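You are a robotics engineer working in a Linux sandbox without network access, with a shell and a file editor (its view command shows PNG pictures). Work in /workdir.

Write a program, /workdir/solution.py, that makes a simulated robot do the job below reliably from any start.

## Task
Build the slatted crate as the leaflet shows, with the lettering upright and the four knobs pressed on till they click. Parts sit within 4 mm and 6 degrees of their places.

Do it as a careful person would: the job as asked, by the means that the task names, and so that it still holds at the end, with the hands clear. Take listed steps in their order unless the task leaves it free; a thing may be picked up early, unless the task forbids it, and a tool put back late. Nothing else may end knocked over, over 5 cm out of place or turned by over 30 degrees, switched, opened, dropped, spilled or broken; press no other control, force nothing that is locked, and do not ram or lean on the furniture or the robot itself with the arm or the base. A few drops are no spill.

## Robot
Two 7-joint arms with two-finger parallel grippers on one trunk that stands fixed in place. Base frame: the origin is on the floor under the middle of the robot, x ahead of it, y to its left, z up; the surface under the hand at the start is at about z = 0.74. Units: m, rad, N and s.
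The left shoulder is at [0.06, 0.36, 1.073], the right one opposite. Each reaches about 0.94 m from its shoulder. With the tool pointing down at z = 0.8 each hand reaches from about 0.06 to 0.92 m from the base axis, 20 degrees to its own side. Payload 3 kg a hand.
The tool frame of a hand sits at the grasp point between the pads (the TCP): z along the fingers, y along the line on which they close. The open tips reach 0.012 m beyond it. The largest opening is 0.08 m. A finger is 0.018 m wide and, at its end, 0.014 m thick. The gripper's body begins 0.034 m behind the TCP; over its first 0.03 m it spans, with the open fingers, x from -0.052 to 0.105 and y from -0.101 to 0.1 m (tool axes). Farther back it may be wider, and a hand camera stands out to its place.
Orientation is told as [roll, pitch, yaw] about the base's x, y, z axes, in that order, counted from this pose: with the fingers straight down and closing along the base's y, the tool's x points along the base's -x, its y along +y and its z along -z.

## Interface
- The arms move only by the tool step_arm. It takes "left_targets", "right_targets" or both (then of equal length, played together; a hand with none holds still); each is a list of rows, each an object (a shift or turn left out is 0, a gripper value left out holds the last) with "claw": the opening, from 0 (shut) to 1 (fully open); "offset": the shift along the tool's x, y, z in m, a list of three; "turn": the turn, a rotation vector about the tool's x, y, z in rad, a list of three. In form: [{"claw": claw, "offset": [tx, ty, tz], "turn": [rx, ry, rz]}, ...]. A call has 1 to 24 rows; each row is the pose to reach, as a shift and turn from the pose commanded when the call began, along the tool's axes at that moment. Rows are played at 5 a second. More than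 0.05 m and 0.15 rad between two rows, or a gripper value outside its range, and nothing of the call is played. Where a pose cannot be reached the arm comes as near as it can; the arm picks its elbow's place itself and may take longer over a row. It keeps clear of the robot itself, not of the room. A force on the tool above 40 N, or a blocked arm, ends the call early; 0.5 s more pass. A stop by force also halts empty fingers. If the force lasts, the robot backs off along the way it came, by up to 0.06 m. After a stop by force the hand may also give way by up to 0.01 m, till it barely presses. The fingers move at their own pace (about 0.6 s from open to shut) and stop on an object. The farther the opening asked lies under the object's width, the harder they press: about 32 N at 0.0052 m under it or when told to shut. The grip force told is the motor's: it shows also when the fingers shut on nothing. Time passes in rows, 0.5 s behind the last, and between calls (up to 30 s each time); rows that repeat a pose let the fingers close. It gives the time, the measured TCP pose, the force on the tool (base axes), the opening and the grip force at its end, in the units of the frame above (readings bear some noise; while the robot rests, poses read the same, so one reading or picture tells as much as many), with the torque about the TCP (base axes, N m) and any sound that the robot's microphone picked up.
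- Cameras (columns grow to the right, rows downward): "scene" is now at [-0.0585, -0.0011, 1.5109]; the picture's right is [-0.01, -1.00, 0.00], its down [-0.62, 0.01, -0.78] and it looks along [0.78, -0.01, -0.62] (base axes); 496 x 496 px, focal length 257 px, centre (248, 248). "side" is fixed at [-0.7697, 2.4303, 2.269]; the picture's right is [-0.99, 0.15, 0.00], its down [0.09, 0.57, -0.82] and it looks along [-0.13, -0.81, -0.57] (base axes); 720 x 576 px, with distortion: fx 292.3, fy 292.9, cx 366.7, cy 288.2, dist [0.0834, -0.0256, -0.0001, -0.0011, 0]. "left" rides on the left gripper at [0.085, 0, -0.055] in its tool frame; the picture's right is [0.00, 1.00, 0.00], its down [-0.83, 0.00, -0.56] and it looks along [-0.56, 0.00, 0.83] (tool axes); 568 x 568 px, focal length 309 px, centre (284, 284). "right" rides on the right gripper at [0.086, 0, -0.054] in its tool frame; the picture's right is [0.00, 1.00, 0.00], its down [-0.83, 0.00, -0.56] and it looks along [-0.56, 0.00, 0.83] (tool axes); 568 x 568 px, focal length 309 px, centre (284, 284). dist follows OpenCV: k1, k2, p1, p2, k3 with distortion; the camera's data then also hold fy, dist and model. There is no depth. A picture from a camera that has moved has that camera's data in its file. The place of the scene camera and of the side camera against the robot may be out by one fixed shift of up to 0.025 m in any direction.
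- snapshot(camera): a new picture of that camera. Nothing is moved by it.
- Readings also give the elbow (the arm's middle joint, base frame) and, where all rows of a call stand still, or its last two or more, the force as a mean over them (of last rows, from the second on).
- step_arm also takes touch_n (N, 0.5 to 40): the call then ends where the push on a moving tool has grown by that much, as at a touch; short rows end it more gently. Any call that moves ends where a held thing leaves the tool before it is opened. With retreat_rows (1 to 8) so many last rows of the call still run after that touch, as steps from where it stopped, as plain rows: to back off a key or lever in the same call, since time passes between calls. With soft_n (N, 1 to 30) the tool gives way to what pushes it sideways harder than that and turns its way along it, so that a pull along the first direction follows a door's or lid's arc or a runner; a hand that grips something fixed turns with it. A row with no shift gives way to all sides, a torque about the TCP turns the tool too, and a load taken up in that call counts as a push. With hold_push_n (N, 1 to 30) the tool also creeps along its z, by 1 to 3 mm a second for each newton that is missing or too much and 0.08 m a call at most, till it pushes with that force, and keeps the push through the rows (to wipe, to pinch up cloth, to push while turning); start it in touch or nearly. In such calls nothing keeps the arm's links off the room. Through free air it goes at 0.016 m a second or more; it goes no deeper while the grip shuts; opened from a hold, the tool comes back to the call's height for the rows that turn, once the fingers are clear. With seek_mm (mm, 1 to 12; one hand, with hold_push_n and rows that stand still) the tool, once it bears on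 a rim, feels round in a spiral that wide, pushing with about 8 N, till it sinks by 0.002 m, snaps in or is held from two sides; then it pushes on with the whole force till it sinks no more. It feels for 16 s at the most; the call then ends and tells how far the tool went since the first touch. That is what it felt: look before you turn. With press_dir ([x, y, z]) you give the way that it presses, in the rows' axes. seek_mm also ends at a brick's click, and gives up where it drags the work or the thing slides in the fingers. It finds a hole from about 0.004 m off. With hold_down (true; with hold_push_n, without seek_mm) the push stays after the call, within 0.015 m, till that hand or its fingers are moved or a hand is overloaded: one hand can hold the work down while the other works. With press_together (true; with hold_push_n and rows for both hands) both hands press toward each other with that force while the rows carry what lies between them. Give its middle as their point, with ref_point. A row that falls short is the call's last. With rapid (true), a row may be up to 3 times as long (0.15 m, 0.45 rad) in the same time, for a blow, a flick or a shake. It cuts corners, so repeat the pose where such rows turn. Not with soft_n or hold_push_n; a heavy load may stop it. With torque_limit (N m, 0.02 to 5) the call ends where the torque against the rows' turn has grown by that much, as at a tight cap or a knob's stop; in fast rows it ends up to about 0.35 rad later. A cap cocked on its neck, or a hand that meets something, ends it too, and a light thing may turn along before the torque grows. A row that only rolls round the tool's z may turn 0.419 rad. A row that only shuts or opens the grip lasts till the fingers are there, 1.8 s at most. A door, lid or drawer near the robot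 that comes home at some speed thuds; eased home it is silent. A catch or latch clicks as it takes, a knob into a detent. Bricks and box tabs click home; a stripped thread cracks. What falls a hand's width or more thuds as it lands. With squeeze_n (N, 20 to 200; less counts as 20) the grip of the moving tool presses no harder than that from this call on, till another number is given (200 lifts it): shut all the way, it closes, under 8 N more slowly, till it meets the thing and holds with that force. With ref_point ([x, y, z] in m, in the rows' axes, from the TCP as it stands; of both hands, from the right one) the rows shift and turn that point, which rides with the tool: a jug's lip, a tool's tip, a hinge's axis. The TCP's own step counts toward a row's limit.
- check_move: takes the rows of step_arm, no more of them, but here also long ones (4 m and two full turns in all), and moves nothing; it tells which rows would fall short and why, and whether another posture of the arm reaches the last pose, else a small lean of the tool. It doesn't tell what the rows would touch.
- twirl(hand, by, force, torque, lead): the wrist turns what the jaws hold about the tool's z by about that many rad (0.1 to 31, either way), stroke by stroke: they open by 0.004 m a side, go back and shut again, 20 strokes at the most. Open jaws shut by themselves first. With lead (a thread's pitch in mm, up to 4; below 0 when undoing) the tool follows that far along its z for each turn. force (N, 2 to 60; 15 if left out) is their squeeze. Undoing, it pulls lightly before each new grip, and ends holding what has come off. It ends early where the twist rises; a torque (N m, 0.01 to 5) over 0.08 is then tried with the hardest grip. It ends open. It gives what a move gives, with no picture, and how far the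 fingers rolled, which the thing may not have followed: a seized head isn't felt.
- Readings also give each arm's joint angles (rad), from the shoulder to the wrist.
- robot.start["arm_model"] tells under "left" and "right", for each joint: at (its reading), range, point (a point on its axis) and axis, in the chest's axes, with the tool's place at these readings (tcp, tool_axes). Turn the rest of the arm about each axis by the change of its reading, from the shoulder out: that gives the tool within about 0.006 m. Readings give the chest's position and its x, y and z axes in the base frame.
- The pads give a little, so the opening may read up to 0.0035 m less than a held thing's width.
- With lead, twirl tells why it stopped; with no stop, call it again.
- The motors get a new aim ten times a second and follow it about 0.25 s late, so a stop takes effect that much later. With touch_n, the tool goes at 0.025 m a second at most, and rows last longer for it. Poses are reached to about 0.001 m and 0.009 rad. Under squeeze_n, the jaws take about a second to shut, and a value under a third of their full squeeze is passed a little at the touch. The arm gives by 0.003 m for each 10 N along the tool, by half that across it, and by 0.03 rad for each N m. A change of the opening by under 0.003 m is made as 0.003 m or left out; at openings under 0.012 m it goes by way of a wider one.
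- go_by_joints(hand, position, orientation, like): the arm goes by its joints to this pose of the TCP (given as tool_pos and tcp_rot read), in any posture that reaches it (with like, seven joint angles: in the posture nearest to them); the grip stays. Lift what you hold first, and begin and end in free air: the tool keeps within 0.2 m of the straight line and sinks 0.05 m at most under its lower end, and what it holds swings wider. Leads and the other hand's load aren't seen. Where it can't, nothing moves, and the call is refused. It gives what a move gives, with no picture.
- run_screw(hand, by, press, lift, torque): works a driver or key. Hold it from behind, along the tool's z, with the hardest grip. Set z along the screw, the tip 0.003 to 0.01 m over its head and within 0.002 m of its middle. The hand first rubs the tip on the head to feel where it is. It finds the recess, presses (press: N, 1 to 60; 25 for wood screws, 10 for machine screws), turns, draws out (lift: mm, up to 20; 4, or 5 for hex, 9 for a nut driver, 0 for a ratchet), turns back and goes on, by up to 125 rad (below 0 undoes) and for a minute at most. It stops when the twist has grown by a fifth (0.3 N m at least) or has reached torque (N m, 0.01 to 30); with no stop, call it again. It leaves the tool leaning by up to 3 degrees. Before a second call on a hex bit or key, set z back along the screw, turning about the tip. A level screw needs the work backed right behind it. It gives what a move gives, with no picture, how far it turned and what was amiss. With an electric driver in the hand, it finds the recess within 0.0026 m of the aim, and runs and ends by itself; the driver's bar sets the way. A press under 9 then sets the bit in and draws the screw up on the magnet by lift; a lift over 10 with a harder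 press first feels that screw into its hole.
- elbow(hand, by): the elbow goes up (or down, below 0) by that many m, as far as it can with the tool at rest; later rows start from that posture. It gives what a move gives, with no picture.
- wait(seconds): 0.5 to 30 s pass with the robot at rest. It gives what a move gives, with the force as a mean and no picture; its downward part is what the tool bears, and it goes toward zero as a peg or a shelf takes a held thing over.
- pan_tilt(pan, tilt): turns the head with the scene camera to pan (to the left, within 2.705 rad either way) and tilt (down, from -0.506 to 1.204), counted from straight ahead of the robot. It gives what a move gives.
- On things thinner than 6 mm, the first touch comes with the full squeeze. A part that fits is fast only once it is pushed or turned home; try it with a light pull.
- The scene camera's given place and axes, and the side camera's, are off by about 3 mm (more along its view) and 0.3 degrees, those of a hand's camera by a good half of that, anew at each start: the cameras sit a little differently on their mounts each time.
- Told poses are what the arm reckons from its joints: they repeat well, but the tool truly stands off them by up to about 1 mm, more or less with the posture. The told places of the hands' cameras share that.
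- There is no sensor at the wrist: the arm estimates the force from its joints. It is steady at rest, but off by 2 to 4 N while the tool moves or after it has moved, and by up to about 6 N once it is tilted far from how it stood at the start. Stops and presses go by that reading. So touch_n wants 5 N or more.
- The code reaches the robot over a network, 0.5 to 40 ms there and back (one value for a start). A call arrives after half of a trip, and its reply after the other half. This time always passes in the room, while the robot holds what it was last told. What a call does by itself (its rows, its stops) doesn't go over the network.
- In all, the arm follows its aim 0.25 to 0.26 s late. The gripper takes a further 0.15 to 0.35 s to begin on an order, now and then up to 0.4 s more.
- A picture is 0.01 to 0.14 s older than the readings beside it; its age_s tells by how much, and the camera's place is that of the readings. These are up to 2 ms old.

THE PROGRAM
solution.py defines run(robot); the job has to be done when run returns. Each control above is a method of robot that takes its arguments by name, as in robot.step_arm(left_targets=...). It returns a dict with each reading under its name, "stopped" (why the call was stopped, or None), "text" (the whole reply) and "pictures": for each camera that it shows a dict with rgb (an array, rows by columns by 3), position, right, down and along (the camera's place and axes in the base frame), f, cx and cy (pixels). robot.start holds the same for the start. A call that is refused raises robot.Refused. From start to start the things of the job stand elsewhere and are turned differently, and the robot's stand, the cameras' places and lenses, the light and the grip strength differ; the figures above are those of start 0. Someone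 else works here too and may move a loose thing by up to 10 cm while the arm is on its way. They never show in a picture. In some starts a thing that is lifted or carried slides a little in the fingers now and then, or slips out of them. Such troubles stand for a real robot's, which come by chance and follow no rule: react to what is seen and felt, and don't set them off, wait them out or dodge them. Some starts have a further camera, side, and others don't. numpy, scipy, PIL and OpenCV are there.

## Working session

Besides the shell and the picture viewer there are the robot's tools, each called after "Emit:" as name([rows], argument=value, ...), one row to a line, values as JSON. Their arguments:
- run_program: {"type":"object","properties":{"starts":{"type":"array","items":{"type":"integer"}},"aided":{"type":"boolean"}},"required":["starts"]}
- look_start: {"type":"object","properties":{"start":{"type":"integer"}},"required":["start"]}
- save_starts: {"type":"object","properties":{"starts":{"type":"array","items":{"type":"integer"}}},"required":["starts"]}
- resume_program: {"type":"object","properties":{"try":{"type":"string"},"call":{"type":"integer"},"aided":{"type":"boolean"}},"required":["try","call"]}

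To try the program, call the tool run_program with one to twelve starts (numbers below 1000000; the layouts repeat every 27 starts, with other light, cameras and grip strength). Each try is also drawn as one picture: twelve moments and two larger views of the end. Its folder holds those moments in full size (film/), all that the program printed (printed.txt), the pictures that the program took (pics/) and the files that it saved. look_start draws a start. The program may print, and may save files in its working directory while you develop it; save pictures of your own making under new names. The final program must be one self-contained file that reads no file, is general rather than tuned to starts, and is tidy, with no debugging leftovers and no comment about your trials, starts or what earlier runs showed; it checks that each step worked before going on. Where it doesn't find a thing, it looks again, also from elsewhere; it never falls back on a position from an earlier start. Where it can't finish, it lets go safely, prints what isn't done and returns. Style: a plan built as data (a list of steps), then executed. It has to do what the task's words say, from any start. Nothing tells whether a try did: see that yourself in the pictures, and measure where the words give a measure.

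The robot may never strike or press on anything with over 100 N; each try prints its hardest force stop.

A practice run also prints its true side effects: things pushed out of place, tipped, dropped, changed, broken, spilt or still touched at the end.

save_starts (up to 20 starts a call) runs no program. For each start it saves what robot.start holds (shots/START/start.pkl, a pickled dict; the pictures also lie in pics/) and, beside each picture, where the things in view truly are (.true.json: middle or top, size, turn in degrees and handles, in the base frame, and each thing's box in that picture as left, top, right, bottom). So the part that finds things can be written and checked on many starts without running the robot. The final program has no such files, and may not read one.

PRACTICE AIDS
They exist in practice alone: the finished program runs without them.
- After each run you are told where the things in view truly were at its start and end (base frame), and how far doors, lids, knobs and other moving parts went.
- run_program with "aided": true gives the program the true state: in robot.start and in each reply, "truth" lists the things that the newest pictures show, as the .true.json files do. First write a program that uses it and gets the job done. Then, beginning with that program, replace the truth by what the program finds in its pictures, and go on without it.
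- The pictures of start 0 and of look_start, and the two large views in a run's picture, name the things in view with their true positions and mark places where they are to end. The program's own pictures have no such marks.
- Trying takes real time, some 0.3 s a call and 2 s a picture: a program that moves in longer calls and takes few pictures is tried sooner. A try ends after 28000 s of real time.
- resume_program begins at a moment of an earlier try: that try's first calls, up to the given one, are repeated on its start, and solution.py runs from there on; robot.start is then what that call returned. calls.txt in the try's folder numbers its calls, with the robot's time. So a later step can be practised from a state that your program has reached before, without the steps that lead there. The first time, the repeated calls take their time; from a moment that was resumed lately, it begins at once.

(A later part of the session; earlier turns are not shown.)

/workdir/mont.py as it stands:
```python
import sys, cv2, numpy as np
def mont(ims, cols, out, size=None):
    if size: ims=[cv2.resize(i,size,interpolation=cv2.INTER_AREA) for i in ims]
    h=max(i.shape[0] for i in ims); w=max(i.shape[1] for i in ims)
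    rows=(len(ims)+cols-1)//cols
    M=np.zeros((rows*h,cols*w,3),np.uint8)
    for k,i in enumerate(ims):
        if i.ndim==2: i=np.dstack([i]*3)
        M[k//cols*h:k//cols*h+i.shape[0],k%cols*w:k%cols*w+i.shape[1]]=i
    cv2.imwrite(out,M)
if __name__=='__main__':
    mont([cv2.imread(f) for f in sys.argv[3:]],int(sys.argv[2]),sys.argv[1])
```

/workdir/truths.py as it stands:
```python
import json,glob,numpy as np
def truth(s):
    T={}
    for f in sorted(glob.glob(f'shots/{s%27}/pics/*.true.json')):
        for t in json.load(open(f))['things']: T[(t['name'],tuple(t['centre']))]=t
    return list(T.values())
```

View /workdir/tmp/a.png

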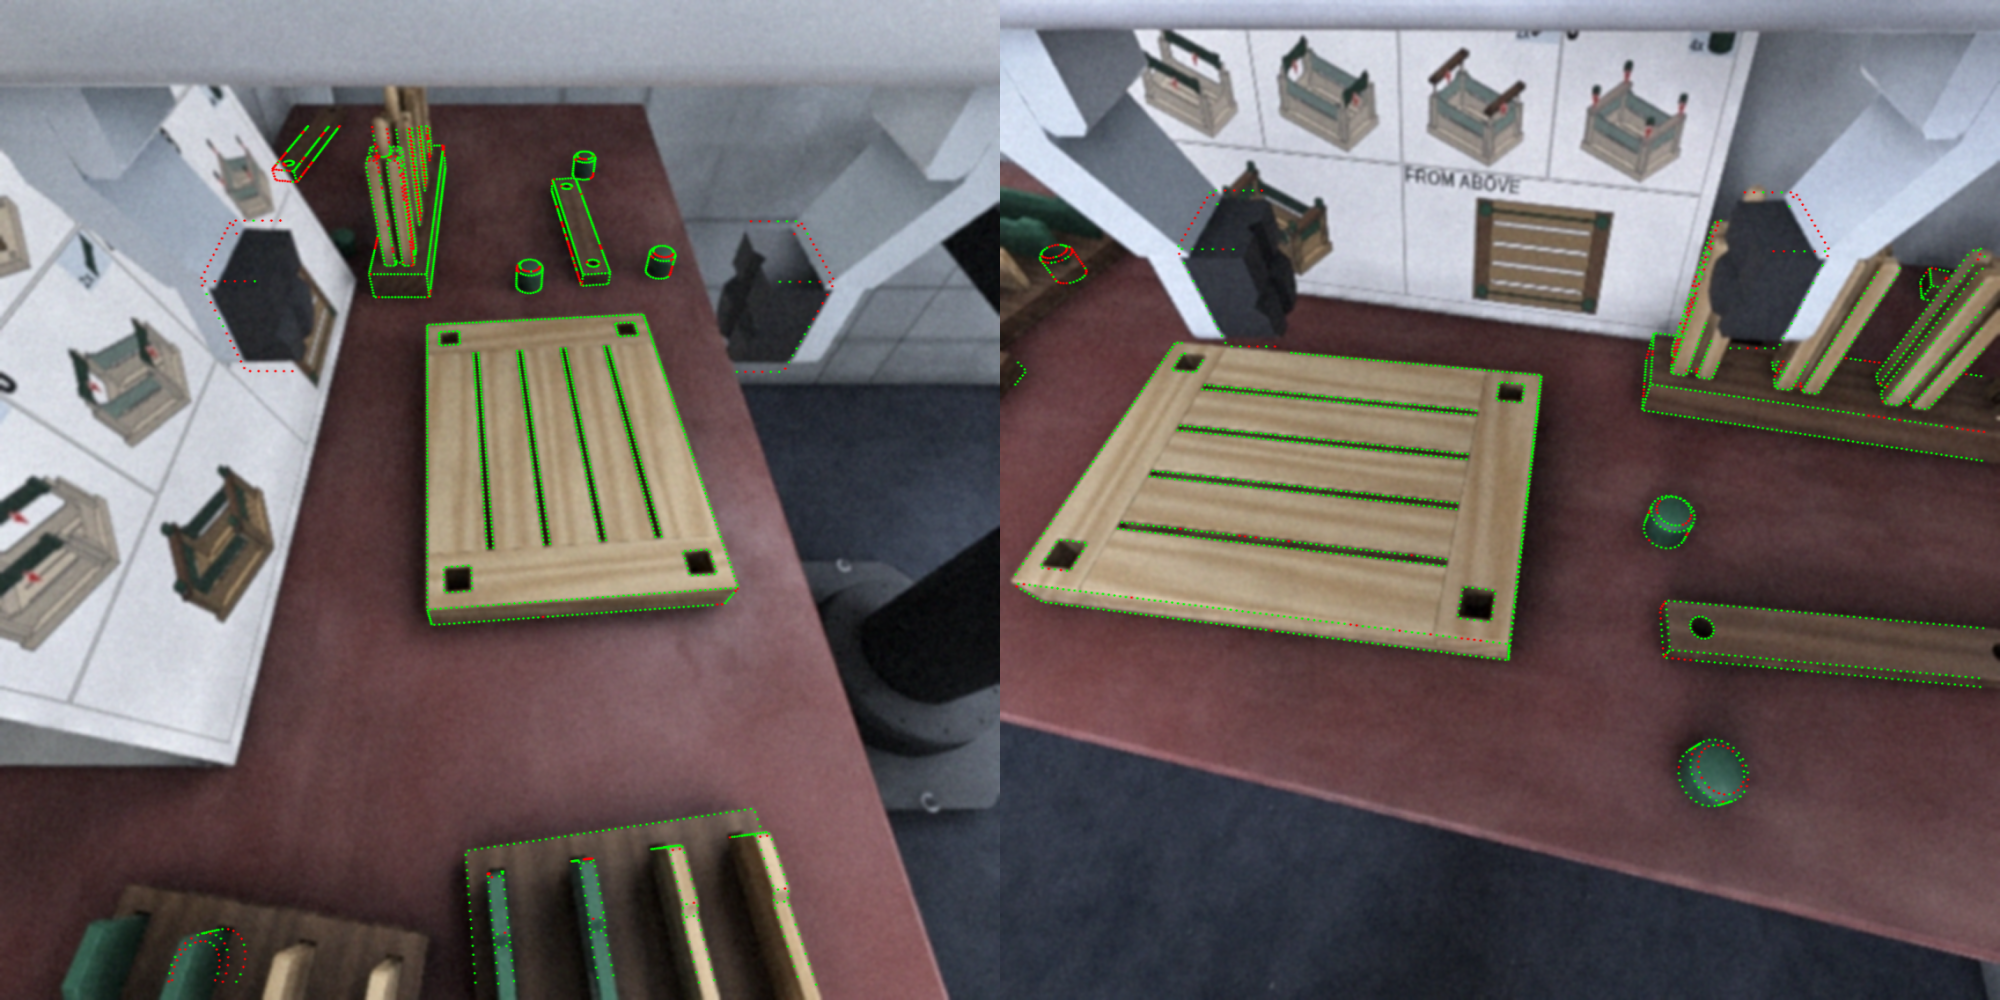

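```bash
cd /workdir && ls && cat src/a_geometry.py
```

```text
dbg.py
load.py
mont.py
pics
runs
shots
solution.py
src
start0
t1.py
tmp
truths.py
xlib.py
"""Build the slatted crate: posts, plain slats, green slats, carrying bars, knobs.

Parts are found by colour in the hand cameras' pictures and measured by fitting their edges.
The job is a list of steps (see make_plan); each step is checked by touch and sight.
"""
import itertools
from collections import namedtuple

import cv2
import numpy as np
from scipy.spatial import cKDTree
from scipy.spatial.transform import Rotation

MM = 0.001
DEG = np.pi / 180
TABLE_Z = 0.74
UP = np.array([0.0, 0.0, 1.0])


class Trouble(Exception):
    """A step did not go as it should."""


# ---------------------------------------------------------------- poses

def shift(x=0.0, y=0.0, z=0.0):
    pose = np.eye(4)
    pose[:3, 3] = x, y, z
    return pose


def turn(x=0.0, y=0.0, z=0.0):
    pose = np.eye(4)
    pose[:3, :3] = cv2.Rodrigues(np.array([x, y, z], float))[0]
    return pose


def inv(pose):
    out = np.eye(4)
    out[:3, :3] = pose[:3, :3].T
    out[:3, 3] = -pose[:3, 3] @ pose[:3, :3]
    return out


def apply(pose, points):
    return np.asarray(points) @ pose[:3, :3].T + pose[:3, 3]


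def from_twist(twist):
    return shift(*twist[:3]) @ turn(*twist[3:])


def to_twist(pose):
    return np.r_[pose[:3, 3], Rotation.from_matrix(pose[:3, :3]).as_rotvec()]


def between(a, b, share):
    """The pose that share of the way from a to b."""
    return a @ from_twist(to_twist(inv(a) @ b) * share)


def raised(pose, height):
    return shift(z=height) @ pose


def yaw_of(pose):
    return np.arctan2(pose[1, 0], pose[0, 0])


def wrap(angle):
    return (angle + np.pi) % (2 * np.pi) - np.pi


def norm(vectors):
    return np.linalg.norm(vectors, axis=-1)


def unit(vectors):
    return vectors / np.maximum(norm(vectors), 1e-12)[..., None]


def ramp(value, low, high):
    return np.clip((value - low) / (high - low), 0, 1)


class Frame:
    """A pose, told in the frame that carries it (the base frame if there is none)."""

    def __init__(self, pose, parent=None):
        self.pose, self.parent = pose, parent

    @property
    def world(self):
        return self.pose if self.parent is None else self.parent.world @ self.pose

    def chain(self):
        return [self] + (self.parent.chain() if self.parent else [])

    def attach(self, parent):
        world = self.world
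        self.parent, self.pose = parent, world if parent is None else inv(parent.world) @ world


# ---------------------------------------------------------------- shapes (given in mm)

class Shape:
    """Points along a thing's edges, to match with pictures, and boxes that make up its bulk."""

    def __init__(self, colour, edges, boxes, spacing=3.0):
        self.colour = colour
        self.boxes = np.array(boxes, float).reshape(-1, 3, 2).transpose(0, 2, 1) * MM
        rows = []
        for a, b, normal_a, normal_b in edges:
            count = max(1, int(norm(b - a) / spacing))
            for share in (np.arange(count) + 0.5) / count:
                rows.append([(a + (b - a) * share) * MM, (b - a) / count * MM, normal_a, normal_b])
        self.points, self.steps, self.normal_a, self.normal_b = np.reshape(rows, (-1, 4, 3)).transpose(1, 0, 2)
        self.sharp = (self.normal_a * self.normal_b).sum(1) < np.cos(40 * DEG)
        self.skin = np.vstack([self.box_skin(low, high, 2 * spacing * MM) for low, high in self.boxes])
        self.low, self.high = self.skin.min(0), self.skin.max(0)
        self.middle = (self.low + self.high) / 2
        self.corners = np.array(list(itertools.product(*zip(self.low, self.high))))

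    @staticmethod
    def box_skin(low, high, spacing):
        axes = [np.linspace(a, b, int(np.ceil((b - a) / spacing)) + 1) for a, b in zip(low, high)]
        grid = np.stack(np.meshgrid(*axes), -1).reshape(-1, 3)
        return grid[(np.isclose(grid, low) | np.isclose(grid, high)).any(1)]


def oblong(x0, x1, y0, y1, z):
    return np.array([[x0, y0, z], [x1, y0, z], [x1, y1, z], [x0, y1, z]], float)


def square(half, z, x=0.0, y=0.0):
    return oblong(x - half, x + half, y - half, y + half, z)


def circle(radius, z, x=0.0, sides=20):
    angle = np.arange(sides) * 2 * np.pi / sides
    return np.c_[x + radius * np.cos(angle), radius * np.sin(angle), np.full(sides, float(z))]


def solid(*rings):
    """Edges (ends and the normals of both faces) of the solid through these anticlockwise rings."""
    axis = unit(rings[-1].mean(0) - rings[0].mean(0))
    count = len(rings[0])
    walls = [unit(np.cross(np.roll(a, -1, 0) - a, b - a)) for a, b in zip(rings, rings[1:])]
    faces = [[-axis] * count] + walls + [[axis] * count]
    edges = []
    for level, ring in enumerate(rings):
        for i in range(count):
            edges.append((ring[i], ring[(i + 1) % count], faces[level][i], faces[level + 1][i]))
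            if level < len(walls):
                edges.append((ring[i], rings[level + 1][i], walls[level][i - 1], walls[level][i]))
    return edges


def rim(ring, facing=UP):
    """Edges of a hole in a face; they show whenever that face does."""
    return [(a, b, facing, -facing) for a, b in zip(ring, np.roll(ring, -1, 0))]


def block(x0, x1, y0, y1, z0, z1):
    return solid(oblong(x0, x1, y0, y1, z0), oblong(x0, x1, y0, y1, z1))


CORNERS = [(x, y) for x in (-108, 108) for y in (-73, 73)]
POST_SLOTS = (-99, -33, 33, 99)
SLAT_SLOTS = (-57, -19, 19, 57)


def floor_shape():
    bulk = (-126, 126, -91, 91, 0, 24)
    edges = block(*bulk)
    for x, y in CORNERS:
        edges += rim(square(8.3, 24, x, y))
    for y in (-52.5, -17.5, 17.5, 52.5):
        edges += [(np.array([-90, y + side * 2, 24]), np.array([90, y + side * 2, 24]), UP, np.array([0, -side, 0]))
                  for side in (-1, 1)]
    return Shape('light', edges, [bulk])


def post_shape():
    edges = solid(square(6, -21), square(8, -18), square(8, 0))
    edges += solid(circle(5.5, 89), circle(5.5, 110), circle(3.7, 113))
    boxes = [(-7.5, 7.5, -7.5, 7.5, -21, 0), (-7, 7, -7, 7, 0, 88), (-4.5, 4.5, -4.5, 4.5, 88, 113)]
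    for x, y in itertools.product((-8.25, 8.25), repeat=2):
        edges += solid(square(4.75, 0, x, y), square(4.75, 86, x, y), square(3.55, 89, x, y))
        boxes.append((x - 4.75, x + 4.75, y - 4.75, y + 4.75, 0, 88))
    return Shape('light', edges, boxes)


def slat_shape(colour, half):
    quarter = [(half, 20), (half - 1.2, 22), (half - 19.5, 22), (half - 24, 17)]
    upper = quarter + [(-x, z) for x, z in quarter[::-1]]
    outline = upper + [(-x, -z) for x, z in upper]
    edges = solid(*[np.array([(x, y, z) for x, z in outline], float) for y in (3, -3)])
    return Shape(colour, edges, [(-half, half, -3, 3, -17, 17), (-half, 20 - half, -3, 3, -22, 22),
                                 (half - 20, half, -3, 3, -22, 22)])


def bar_shape():
    bulk = (-90, 90, -13, 13, -6, 6)
    edges = block(*bulk)
    for x, side in itertools.product((-73, 73), (-1, 1)):
        edges += rim(circle(5.9, 6 * side, x), side * UP)
    return Shape('wood', edges, [bulk])


def knob_shape():
    edges = solid(circle(12, -10.5, sides=28), circle(12, 8, sides=28), circle(9.5, 10.5, sides=28))
    return Shape('green', edges, [(-11, 11, -5, 5, -10.5, 10), (-5, 5, -11, 11, -10.5, 10),
                                  (-8.5, 8.5, -8.5, 8.5, -10.5, 10)], spacing=2.0)


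def board_shape(half_x, half_y, height):
    bulk = (-half_x, half_x, -half_y, half_y, 0, height)
    return Shape('wood', block(*bulk), [bulk])


def leaflet_shape():
    """A board that leans back on its stand; the origin is in the middle of its lower edge."""
    steps = [(17.5 * i, 150, -210, 210, 0, 48 * (i + 1)) for i in range(6)]
    face = np.array([[0, 210, 2], [0, -210, 2], [104, -210, 286], [104, 210, 286]], float)
    return Shape('white', rim(face, np.array([-0.94, 0, 0.34])), steps, spacing=8.0)


def finger_shape():
    """In the tool's axes, from the pad's face."""
    edges = block(-8.7, 8.7, 0, 9.3, -7.2, 11.3)
    edges = [edge for edge in edges if max(edge[0][1], edge[1][1]) > 0]
    edges = [(a, b, -UP, UP) if a[1] == b[1] and (a[2] == b[2] < 0 or a[0] == b[0]) else (a, b, p, q)
             for a, b, p, q in edges]
    return Shape('white', edges, [(-9, 9, 0, 15, -7, 12), (-10, 10, 9, 21, -15, -7), (-11, 11, 12, 27, -34, -15)],
                 spacing=1.5)


SHAPES = {
    'floor': floor_shape(), 'post': post_shape(), 'bar': bar_shape(), 'knob': knob_shape(),
    'long plain slat': slat_shape('light', 100), 'long green slat': slat_shape('green', 100),
    'short plain slat': slat_shape('light', 65), 'short green slat': slat_shape('green', 65),
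    'post rack': board_shape(125, 26, 24), 'long rack': board_shape(110, 70, 16),
    'short rack': board_shape(75, 70, 16), 'leaflet': leaflet_shape(), 'finger': finger_shape(),
    'palm': Shape('white', [], [(-19, 19, -101, 101, -60, -34), (-28, 28, -101, 101, -105, -60),
                                (-52, -18, -17, 17, -83, -43), (-44, 44, -90, 90, -150, -105),
                                (-46, 46, -46, 46, -285, -150)], spacing=5.0),
    'camera': Shape('white', [], [(75, 111, -13, 13, -84, -48), (55, 80, -6, 6, -88, -68),
                                  (28, 55, -6, 6, -100, -79)]),
}


class Body(Frame):
    """A thing of a known shape. Parts in a rack or in the crate have it as their parent."""

    def __init__(self, kind, pose, parent=None):
        super().__init__(pose, parent)
        self.kind = kind

    @property
    def shape(self):
        return SHAPES[self.kind]

    @property
    def middle(self):
        return apply(self.world, self.shape.middle)
```

```bash
cd /workdir && cat src/b_vision.py && cat load.py && cat t1.py
```

```text
# ---------------------------------------------------------------- pictures

NOMINAL_MOUNT = shift(0.085, 0, -0.055) @ turn(y=-np.arctan2(85, 125)) @ turn(z=np.pi / 2)


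def finger_bodies(tool, opening):
    return [Body('finger', turn(z=angle) @ shift(y=opening / 2), tool) for angle in (0, np.pi)]


def hand_bodies(tool, opening):
    return finger_bodies(tool, opening) + [Body('palm', np.eye(4), tool), Body('camera', np.eye(4), tool)]


class View:
    """A picture of a hand's camera, with a map for each colour that tells the things apart."""

    def __init__(self, picture, tool, mount, opening):
        self.tool, self.mount = tool, mount
        self.focal, self.centre = picture['f'], np.array([picture['cx'], picture['cy']]) - 0.5
        self.own_hand = hand_bodies(tool, opening)[:3]
        rgb = np.asarray(picture['rgb'], np.float32)
        self.image = cv2.GaussianBlur(rgb, (0, 0), 0.7)
        self.clear = self.mask_without(self.own_hand)
        self.colours = self.sort_colours(rgb)

    @property
    def camera(self):
        return self.tool.pose @ self.mount.pose

    def project(self, points):
        local = apply(inv(self.camera), points)
        depth = np.maximum(local[..., 2], 1e-4)
        return local[..., :2] / depth[..., None] * self.focal + self.centre, depth

    @staticmethod
    def read(layer, pixels):
        """A layer's values at a 2-D array of pixel positions; zero outside the picture."""
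        return cv2.remap(layer, np.clip(pixels, -9, 9999).astype(np.float32), None, cv2.INTER_LINEAR)

    def mask_without(self, bodies):
        mask = np.ones(self.image.shape[:2], np.uint8)
        for body in bodies:
            for box in body.shape.boxes:
                pixels, depth = self.project(apply(body.world, list(itertools.product(*box.T))))
                if depth.min() > 0.005:
                    cv2.fillConvexPoly(mask, cv2.convexHull(np.clip(pixels, -9999, 9999).astype(np.int32)), 0)
        return cv2.erode(mask, np.ones((5, 5), np.uint8)).astype(np.float32)

    def sort_colours(self, rgb):
        """Colours are judged against the red table's, which cancels cast and exposure."""
        level = np.log(cv2.GaussianBlur(rgb, (0, 0), 1.2) + 6)
        red, warm, bright = level[..., 0] - level[..., 1], level[..., 1] - level[..., 2], level[..., 1]
        reddish = (red > 0.22) & (red - warm > 0.2)
        if reddish.sum() < 500:
            reddish = red - warm >= np.percentile(red - warm, 99)
        red = red / max(np.median(red[reddish]), 0.25)
        warm, bright = warm - np.median(warm[reddish]), bright - np.median(bright[reddish])
        tinted = ramp(warm, 0.06, 0.14)
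        green = ramp(-red, 0.25, 0.6) * ramp(warm, 0.0, 0.08)
        wood = tinted * ramp(red, -0.2, 0.05)
        maps = {'green': green, 'wood': wood, 'light': wood * ramp(bright, 0.0, 0.45),
                'table': (1 - tinted) * ramp(red, 0.25, 0.5), 'part': np.maximum(green, wood),
                'white': (1 - tinted) * ramp(-red, -0.4, -0.2) * ramp(bright, 0.2, 0.6)}
        return {name: layer.astype(np.float32) for name, layer in maps.items()}

    def hidden(self, points, blockers, owner=None):
        """Which points lie behind the blockers (or so near their outline that edges would mix)."""
        covered = np.zeros(len(points), bool)
        for body in blockers:
            to_body = inv(body.world)
            eye = apply(to_body, self.camera[:3, 3])
            rays = apply(to_body, points) - eye
            rays[np.abs(rays) < 1e-9] = 1e-9
            margin = -1.3 * MM if body is owner else 1.0 * MM
            low, high = body.shape.boxes[:, 0] - margin - eye, body.shape.boxes[:, 1] + margin - eye
            a, b = low[:, None] / rays, high[:, None] / rays
            enter, leave = np.minimum(a, b).max(2), np.maximum(a, b).min(2)
            covered |= ((enter < leave) & (leave > 0) & (enter < 1 - 2 * MM / norm(rays))).any(0)
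        return covered

    def visible_edges(self, body, blockers):
        """Indices of the body's edge points that should show in this picture."""
        shape = body.shape
        towards = apply(inv(body.world), self.camera[:3, 3]) - shape.points
        front_a, front_b = (towards * shape.normal_a).sum(1) > 0, (towards * shape.normal_b).sum(1) > 0
        points = apply(body.world, shape.points)
        pixels, _ = self.project(points)
        inside = ((pixels > 8) & (pixels < np.array(self.image.shape[1::-1]) - 9)).all(1)
        index = np.flatnonzero(((front_a != front_b) | (front_a & shape.sharp)) & inside)
        return index[~self.hidden(points[index], list(blockers) + self.own_hand, body)]

    def seek_edges(self, pixels, across, reach):
        """For each point: how far across lies the likeliest edge (pixels), and its contrast."""
        offsets = np.arange(-2 * reach - 1.5, 2 * reach + 1.6, 0.5)
        line = pixels[:, None] + offsets[:, None] * across[:, None]
        along = across[:, None, ::-1] * [1, -1]
        profile = sum(self.read(self.image, line + side * along) for side in (-1.5, 0, 1.5)) / 3
        slope = norm(profile[:, 2:] - profile[:, :-2])
        left, here, right = slope[:, :-2], slope[:, 1:-1], slope[:, 2:]
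        place = offsets[2:-2] + 0.25 * (right - left) / np.maximum(2 * here - left - right, 1e-6)
        contrast = here / (norm(profile[:, 2:-2]) + 40) * ((here > left) & (here >= right))
        best = np.argmax(contrast / (contrast + 0.1) * np.exp(-0.5 * (offsets[2:-2] / reach) ** 2), 1)
        rows = np.arange(len(pixels))
        return np.clip(place[rows, best], -99, 99), contrast[rows, best]


# ---------------------------------------------------------------- fitting shapes to pictures

def slack(moves, turns):
    """How far a pose may be off: mm along and degrees about each of its own axes."""
    return np.r_[np.broadcast_to(moves, 3) * MM, np.broadcast_to(turns, 3) * DEG]


def match_edges(view, body, index, reach):
    """Edge points, their misfit in pixels, its change as they move, their weight and contrast."""
    pose, camera = body.world, view.camera
    points = apply(pose, body.shape.points[index])
    pixels, depth = view.project(points)
    along = view.project(points + body.shape.steps[index] @ pose[:3, :3].T)[0] - pixels
    across = unit(along)[:, ::-1] * [1, -1]
    misfit, contrast = view.seek_edges(pixels, across, reach)
    change = np.c_[across * view.focal, -(across * (pixels - view.centre)).sum(1)] / depth[:, None]
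    return points, misfit, change @ camera[:3, :3].T, np.minimum(norm(along) / 6, 1.5), contrast


def fit(views, bodies, free, blockers=(), reaches=(4, 2.5, 1.5, 1, 1)):
    """Moves the free frames ({frame: slack}) till the bodies' edges lie on those in the pictures."""
    column = {frame: slice(6 * i, 6 * i + 6) for i, frame in enumerate(free)}
    begun = {frame: frame.pose for frame in free}
    stiffness = np.concatenate(list(free.values())) ** -2.0
    blockers = list(dict.fromkeys([*bodies, *blockers]))
    seen = []
    for stage, reach in enumerate(np.repeat(reaches, 2)):
        if stage % 6 == 0:
            seen = [(view, body, view.visible_edges(body, blockers)) for view in views for body in bodies]
        drift = np.concatenate([to_twist(inv(begun[frame]) @ frame.pose) for frame in free])
        normal, pull = np.diag(stiffness), -stiffness * drift
        for view, body, index in seen:
            if len(index) == 0:
                continue
            points, misfit, change, weight, contrast = match_edges(view, body, index, reach)
            weight = weight * ramp(contrast, 0.008, 0.06) / (1 + (misfit / (0.5 * reach)) ** 2) ** 2
            jacobian = np.zeros((len(index), len(pull)))
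            movers = [(frame, frame.world, 1) for frame in body.chain()]
            for frame, pose, sign in movers + [(view.tool, view.tool.pose, -1), (view.mount, view.camera, -1)]:
                if frame in column:
                    lever = np.cross(points - pose[:3, 3], change)
                    jacobian[:, column[frame]] += sign * np.c_[change @ pose[:3, :3], lever @ pose[:3, :3]]
            normal += jacobian.T @ (jacobian * weight[:, None])
            pull += jacobian.T @ (weight * misfit)
        step = np.linalg.solve(normal, pull)
        for frame in free:
            frame.pose = frame.pose @ from_twist(step[column[frame]])


def edge_support(views, bodies, blockers=()):
    """The share of the bodies' visible edges that the pictures show where they should be."""
    blockers = list(dict.fromkeys([*bodies, *blockers]))
    found, expected = 0.0, 1.0
    for view, body in itertools.product(views, bodies):
        index = view.visible_edges(body, blockers)
        if len(index):
            _, misfit, _, weight, contrast = match_edges(view, body, index, 1)
            found += (weight * (np.abs(misfit) < 1) * ramp(contrast, 0.01, 0.03)).sum()
            expected += weight.sum()
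    return found / expected


def colour_support(views, body, blockers=()):
    """The share of the body's bulk that has its colour in the pictures; None if none of it shows."""
    shape = body.shape
    inner = np.vstack([Shape.box_skin(low + 1.5 * MM, high - 1.5 * MM, 6 * MM) for low, high in shape.boxes])
    points = apply(body.world, inner)
    others = [other for other in blockers if other is not body]
    found = expected = 0.0
    for view in views:
        pixels = view.project(points)[0][None]
        shows = view.read(view.clear, pixels)[0] * ~view.hidden(points, others)
        found += (shows * view.read(view.colours[shape.colour.replace('light', 'wood')], pixels)[0]).sum()
        expected += shows.sum()
    return found / expected if expected > 0.08 * len(points) else None


# ---------------------------------------------------------------- finding things on the table

class Overview:
    """Several pictures laid over each other as seen from above, at any height over the table."""

    CELL = 3 * MM
    ORIGIN = np.array([0.36, -0.78])
    SIZE = (250, 540)

    def __init__(self, views):
        self.views, self.layers = views, {}
        self.places = np.stack(np.indices(self.SIZE), -1) * self.CELL + self.ORIGIN

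    def readings(self, colour, height):
        """For each picture: its colour map at that height, and how much it counts at each place."""
        points = np.dstack([self.places, np.full(self.SIZE, height)])
        for view in self.views:
            pixels, _ = view.project(points)
            rays = view.camera[:3, 3] - points
            yield view.read(view.colours[colour], pixels), view.read(view.clear, pixels) / norm(rays) ** 4

    def layer(self, colour, height):
        key = colour, round(height / MM)
        if key not in self.layers:
            values, weights = map(np.array, zip(*self.readings(colour, height)))
            self.layers[key] = ((values * weights).sum(0) / (weights.sum(0) + 1)).astype(np.float32)
        return self.layers[key]

    def pattern(self, bodies):
        """What the bodies look like from above: (colour, height, stencil) for each level."""
        centre = bodies[0].middle[:2]
        radius = max(norm(apply(body.world, body.shape.corners)[:, :2] - centre).max() for body in bodies)
        half = 3 * int(radius / self.CELL + 6) + 1
        tops = [(apply(body.world, list(itertools.product(*box.T))), body.shape.colour)
                for body in bodies for box in body.shape.boxes]
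        label = np.zeros((2 * half + 1, 2 * half + 1), np.uint8)
        levels = []
        for corners, colour in sorted(tops, key=lambda top: top[0][:, 2].max()):
            height = corners[:, 2].max()
            level = next((old for old in levels if old[0] == colour and height - old[1] < 6 * MM), (colour, height))
            levels += [level] * (level not in levels)
            outline = np.round((corners[:, 1::-1] - centre[::-1]) / MM + half).astype(np.int32)
            cv2.fillConvexPoly(label, cv2.convexHull(outline), levels.index(level) + 1)
        pattern = []
        for number, (colour, height) in enumerate(levels, 1):
            inside = label == number
            alike = np.isin(label, [i for i, level in enumerate(levels, 1) if level[0] == colour])
            if number == 1 and len(bodies) > 1:
                colour, inside, alike = 'part', label > 0, label > 0
            around = cv2.dilate(inside.astype(np.uint8), np.ones((21, 21), np.uint8)).astype(bool) & ~alike
            if inside.sum() > 60 and around.sum() > 60:
                pattern.append((colour, height, (inside / inside.sum() - around / around.sum()).astype(np.float32)))
        return pattern

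    def find(self, bodies, turns, count=3, allowed=1.0):
        """The likeliest poses of bodies[0], with the rest riding on it, shifted and turned on the table."""
        pattern = self.pattern(bodies)
        best, best_turn = np.full(self.SIZE, -1.0), np.zeros(self.SIZE)
        for angle in turns:
            score = 0
            for colour, height, stencil in pattern:
                size = len(stencil)
                spin = cv2.getRotationMatrix2D((size // 2, size // 2), angle / DEG, 1)
                kernel = cv2.resize(cv2.warpAffine(stencil, spin, (size, size)), (size // 3, size // 3),
                                    interpolation=cv2.INTER_AREA) * 9 / len(pattern)
                score = score + cv2.filter2D(self.layer(colour, height), -1, kernel, borderType=cv2.BORDER_CONSTANT)
            best_turn[score > best] = angle
            best = np.maximum(best, score)
        best = best * allowed
        centred = shift(*-bodies[0].middle[:2]) @ bodies[0].world
        found = []
        for _ in range(count):
            cell = np.unravel_index(np.argmax(best), self.SIZE)
            found.append((best[cell], shift(*self.places[cell]) @ turn(z=best_turn[cell]) @ centred))
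            best[norm(self.places - self.places[cell]) < 20 * MM] = -1
        return found

    def table_top(self):
        """The corners of the table's top."""
        red = np.max([values * (weights > 5) for values, weights in self.readings('table', TABLE_Z)], 0)
        red = cv2.morphologyEx((red > 0.5).astype(np.uint8), cv2.MORPH_OPEN, np.ones((7, 7), np.uint8))
        return cv2.boxPoints(cv2.minAreaRect(self.places[red > 0].astype(np.float32)))
import glob,pickle,sys,types,time
src=''.join(open(f).read() for f in sorted(glob.glob('/workdir/src/[a-y]_*.py')))
open('/workdir/tmp/sol.py','w').write(src); sys.path.insert(0,'/workdir/tmp')
from sol import *
import sol
from mont import mont
from truths import truth
np.set_printoptions(precision=2,suppress=True,linewidth=200)
def old_views(path):
    mounts={h:Frame(NOMINAL_MOUNT.copy()) for h in('left','right')}; V=[]
    for l in pickle.load(open(path+'/log.pkl','rb')):
        h=l['cam'];p=l['pic']
        if h not in mounts: continue
        C=np.eye(4);C[:3,:3]=Rotation.from_matrix(np.c_[p['right'],p['down'],p['along']]).as_matrix()
        T=C@inv(NOMINAL_MOUNT);T[:3,3]=l['state'][h+'_tool_pos']
        v=View(p,Frame(T),mounts[h],l['state'][h+'_grip_width']);v.h=h;V.append(v)
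    return V,mounts
def draw(v,bodies,blockers=(),k=2,crop=False):
    im=cv2.resize(np.clip(v.image[:,:,::-1]*1.3,0,255).astype('u1'),None,fx=k,fy=k,interpolation=cv2.INTER_CUBIC); A=[]
    for b in bodies:
        i=v.visible_edges(b,list(dict.fromkeys([*bodies,*blockers])))
        if not len(i): continue
        P,m,_,w,c=match_edges(v,b,i,1)
        for q,mm,cc in zip(v.project(P)[0],m,c):
            A.append(q); cv2.circle(im,tuple(np.round(((q+.5)*k-.5)*16).astype(int)),12,(0,255,0) if abs(mm)<1 and cc>0.02 else (0,0,255),-1,cv2.LINE_AA,4)
    if crop and A:
        A=np.array(A)*k;lo=np.maximum(A.min(0)-30,0).astype(int);hi=(A.max(0)+30).astype(int);im=im[lo[1]:hi[1],lo[0]:hi[0]]
    return np.ascontiguousarray(im[::-1,::-1])
from load import *
def kit(kind):
    r=Body(kind,shift(0,0,TABLE_Z))
    if kind=='post rack': return [r]+[Body('post',shift(x*MM,0,0.024),r) for x in POST_SLOTS]
    if 'rack' in kind: return [r]+[Body(kind.split()[0]+c+'slat',shift(0,y*MM,0.026),r) for y,c in zip(SLAT_SLOTS,(' plain ',' plain ',' green ',' green '))]
    r.pose=shift(0,0,TABLE_Z-r.shape.low[2]); return [r]
def survey(V):
    O=Overview(V);B=[];out=[]
    for kind,turns,n in(('floor',range(0,180,3),1),('post rack',range(0,180,3),1),('long rack',range(0,360,3),1),('short rack',range(0,360,3),1),('bar',range(0,180,3),2),('knob',[0],4)):
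        F=O.find(kit(kind),np.array(turns)*DEG,n+3)
        out.append(kind+' '+' '.join('%.2f(%.3f,%.3f,%d)'%(s,p[0,3],p[1,3],yaw_of(p)/DEG) for s,p in F[:n+1]))
        got=[]
        for s,p in F:
            if len(got)<n and all(norm(p[:2,3]-q[:2,3])>(0.05 if kind=='bar' else 0.02) for q in got):
                k=kit(kind);k[0].pose=p;B+=k;got.append(p)
    return O,B,out
if __name__=='__main__':
  for s in(6,8,19,22,23,24):
    t=time.time();V,M=old_views(f'runs/010_start{s}')
    O,B,out=survey(V); print(s,'time',round(time.time()-t,1),O.table_top().ravel()); print(' | '.join(out))
    free={b:slack((10,10,0.3),(.1,.1,5)) for b in B if b.parent is None}
    free.update({m:slack(2,0.2) for m in M.values()}); free.update({v.tool:slack(0.4,0.05) for v in V})
    t=time.time();fit(V,B,free,reaches=(4,3,2,1.5,1,1,1))
    print('  fit',round(time.time()-t,1),[np.r_[(m.pose-NOMINAL_MOUNT)[:3,3]*1e3,to_twist(inv(NOMINAL_MOUNT)@m.pose)[3:]/DEG] for m in M.values()])
    e=[]
    for tt in truth(s):
        c=[b for b in B if b.kind in tt['name'] and (b.kind=='knob')==('knob' in tt['name'])]
        b=min(c,key=lambda b:norm(b.middle-tt['centre'])); e.append('%.1f/%.2f'%(norm(b.middle-tt['centre'])*1e3,edge_support(V,[b],B)))
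    print('  ',*e)
    if s==24: mont([draw(V[i],B+V[i].own_hand[:2]) for i in(2,7)],2,'tmp/a.png',(1000,1000))
```

```bash
cd /workdir && cat xlib.py && cat solution.py && cat truths.py dbg.py mont.py; nproc; free -g
```

```text
import numpy as np, cv2, pickle, time
from scipy.spatial.transform import Rotation as Rot
R0=np.diag([-1.,1.,-1.])
def rpy(r,p,y): return Rot.from_euler('xyz',[r,p,y]).as_matrix()@R0
class X:
    def __init__(s,robot):
        s.r=robot; s.last=robot.start; s.log=[]
    def pose(s,h):
        return np.array(s.last[h+'_tool_pos']), rpy(*s.last[h+'_tcp_rot'])
    def call(s,name,**k):
        r=getattr(s.r,name)(**k)
        s.last={**s.last,**r}
        return r
    def move(s,h,p,R=None,claw=None,step=0.045,**k):
        for it in range(6):
            p0,Ra=s.pose(h)
            if R is None: R=Ra
            d=Ra.T@(np.array(p)-p0); w=Rot.from_matrix(Ra.T@R).as_rotvec()
            n=max(1,int(np.ceil(max(np.linalg.norm(d)/step,np.linalg.norm(w)/0.14))))
            rows=[dict(offset=list(d*i/n),turn=list(w*i/n)) for i in range(1,n+1)][:24]
            if claw is not None:
                for q in rows: q['claw']=claw
            r=s.call('step_arm',**{h+'_targets':rows},**k)
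            if n<=24 or r['stopped']: break
        print(h,'to',np.round(p,4),'at',r[h+'_tool_pos'],r[h+'_tcp_rot'],'F',r[h+'_force'],'w',r[h+'_grip_width'],r['stopped'],list(r['pictures']))
        return r
    def snap(s,c):
        r=s.call('snapshot',camera=c)
        s.log.append(dict(cam=c,pic=r['pictures'][c],state={k:v for k,v in s.last.items() if k not in('pictures',)}))
        return r['pictures'][c]
    def save(s):
        pickle.dump(s.log,open('log.pkl','wb'))
    def grip(s,h,c,**k):
        r=s.call('step_arm',**{h+'_targets':[dict(claw=c)]*2},**k)
        print(h,'grip',r[h+'_grip_width'],r[h+'_finger_force'],r[h+'_tool_pos'],r[h+'_force'],r['stopped'])
        return r
    def fine(s,h,p,R,**k):
        s.move(h,p,R,**k); return s.move(h,p,R,**k)
import numpy as np, cv2, pickle, time
from scipy.spatial.transform import Rotation as Rot
R0=np.diag([-1.,1.,-1.])
def rpy(r,p,y): return Rot.from_euler('xyz',[r,p,y]).as_matrix()@R0
class X:
    def __init__(s,robot):
        s.r=robot; s.last=robot.start; s.log=[]
    def pose(s,h):
        return np.array(s.last[h+'_tool_pos']), rpy(*s.last[h+'_tcp_rot'])
    def call(s,name,**k):
        r=getattr(s.r,name)(**k)
        s.last={**s.last,**r}
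        return r
    def move(s,h,p,R=None,claw=None,step=0.045,**k):
        for it in range(6):
            p0,Ra=s.pose(h)
            if R is None: R=Ra
            d=Ra.T@(np.array(p)-p0); w=Rot.from_matrix(Ra.T@R).as_rotvec()
            n=max(1,int(np.ceil(max(np.linalg.norm(d)/step,np.linalg.norm(w)/0.14))))
            rows=[dict(offset=list(d*i/n),turn=list(w*i/n)) for i in range(1,n+1)][:24]
            if claw is not None:
                for q in rows: q['claw']=claw
            r=s.call('step_arm',**{h+'_targets':rows},**k)
            if n<=24 or r['stopped']: break
        if r['stopped']: print(h,'to',np.round(p,4),'at',r[h+'_tool_pos'],r[h+'_tcp_rot'],'F',r[h+'_force'],'w',r[h+'_grip_width'],r['stopped'],list(r['pictures']))
        return r
    def snap(s,c):
        r=s.call('snapshot',camera=c)
        s.log.append(dict(cam=c,pic=r['pictures'][c],state={k:v for k,v in s.last.items() if k not in('pictures',)}))
        return r['pictures'][c]
    def save(s):
        pickle.dump(s.log,open('log.pkl','wb'))
    def grip(s,h,c,**k):
        r=s.call('step_arm',**{h+'_targets':[dict(claw=c)]*2},**k)

        return r
    def fine(s,h,p,R,**k):
        s.move(h,p,R,**k); return s.move(h,p,R,**k)
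def run(robot):
    x=X(robot)
    for h,s in(('left',1),('right',-1)):
        x.move(h,[0.5,s*0.40,1.05],rpy(0,0,0))
    for h,s in(('left',1),('right',-1)):
        for p,r in (([0.58,s*0.33,1.05],(0,-0.12,0)),([0.73,s*0.50,1.04],(0,0,-s*1.57)),([0.70,s*0.22,1.0],(0,0,-s*1.57)),([0.58,s*0.08,0.96],(0,0,-s*0.2))):
            x.move(h,p,rpy(*r)); x.call('wait',seconds=0.5); x.snap(h)
        x.move(h,[0.5,s*0.40,1.05],rpy(0,0,0))
    x.save()
import json,glob,numpy as np
def truth(s):
    T={}
    for f in sorted(glob.glob(f'shots/{s%27}/pics/*.true.json')):
        for t in json.load(open(f))['things']: T[(t['name'],tuple(t['centre']))]=t
    return list(T.values())
import pickle, numpy as np, cv2
from mont import mont
def plane(p,o,ex,ey,xr,yr,res,grid=0.005):
    X,Y=np.meshgrid(np.arange(xr[0],xr[1],res),np.arange(yr[1],yr[0],-res))
    P=np.array(o)+X[...,None]*np.array(ex)+Y[...,None]*np.array(ey)-p['position']
    w=P@p['along']; u=P@p['right']/w*p['f']+p['cx']-.5; v=P@p['down']/w*p['f']+p['cy']-.5
    im=cv2.remap(p['rgb'][:,:,::-1].copy(),u.astype('f4'),v.astype('f4'),cv2.INTER_CUBIC)
    im=np.clip(im*1.4,0,255).astype('u1')
    for x in np.arange(np.ceil(xr[0]/grid),xr[1]/grid)*grid:
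        for y in np.arange(np.ceil(yr[0]/grid),yr[1]/grid)*grid:
            cv2.circle(im,(int(round((x-xr[0])/res)),int(round((yr[1]-y)/res))),1,(0,0,255) if abs(x)<1e-6 or abs(y)<1e-6 else (255,255,0),-1)
    return im
import sys, cv2, numpy as np
def mont(ims, cols, out, size=None):
    if size: ims=[cv2.resize(i,size,interpolation=cv2.INTER_AREA) for i in ims]
    h=max(i.shape[0] for i in ims); w=max(i.shape[1] for i in ims)
    rows=(len(ims)+cols-1)//cols
    M=np.zeros((rows*h,cols*w,3),np.uint8)
    for k,i in enumerate(ims):
        if i.ndim==2: i=np.dstack([i]*3)
        M[k//cols*h:k//cols*h+i.shape[0],k%cols*w:k%cols*w+i.shape[1]]=i
    cv2.imwrite(out,M)
if __name__=='__main__':
    mont([cv2.imread(f) for f in sys.argv[3:]],int(sys.argv[2]),sys.argv[1])
2
               total        used        free      shared  buff/cache   available
Mem:               3           0           3           0           0           3
Swap:              0           0           0
```

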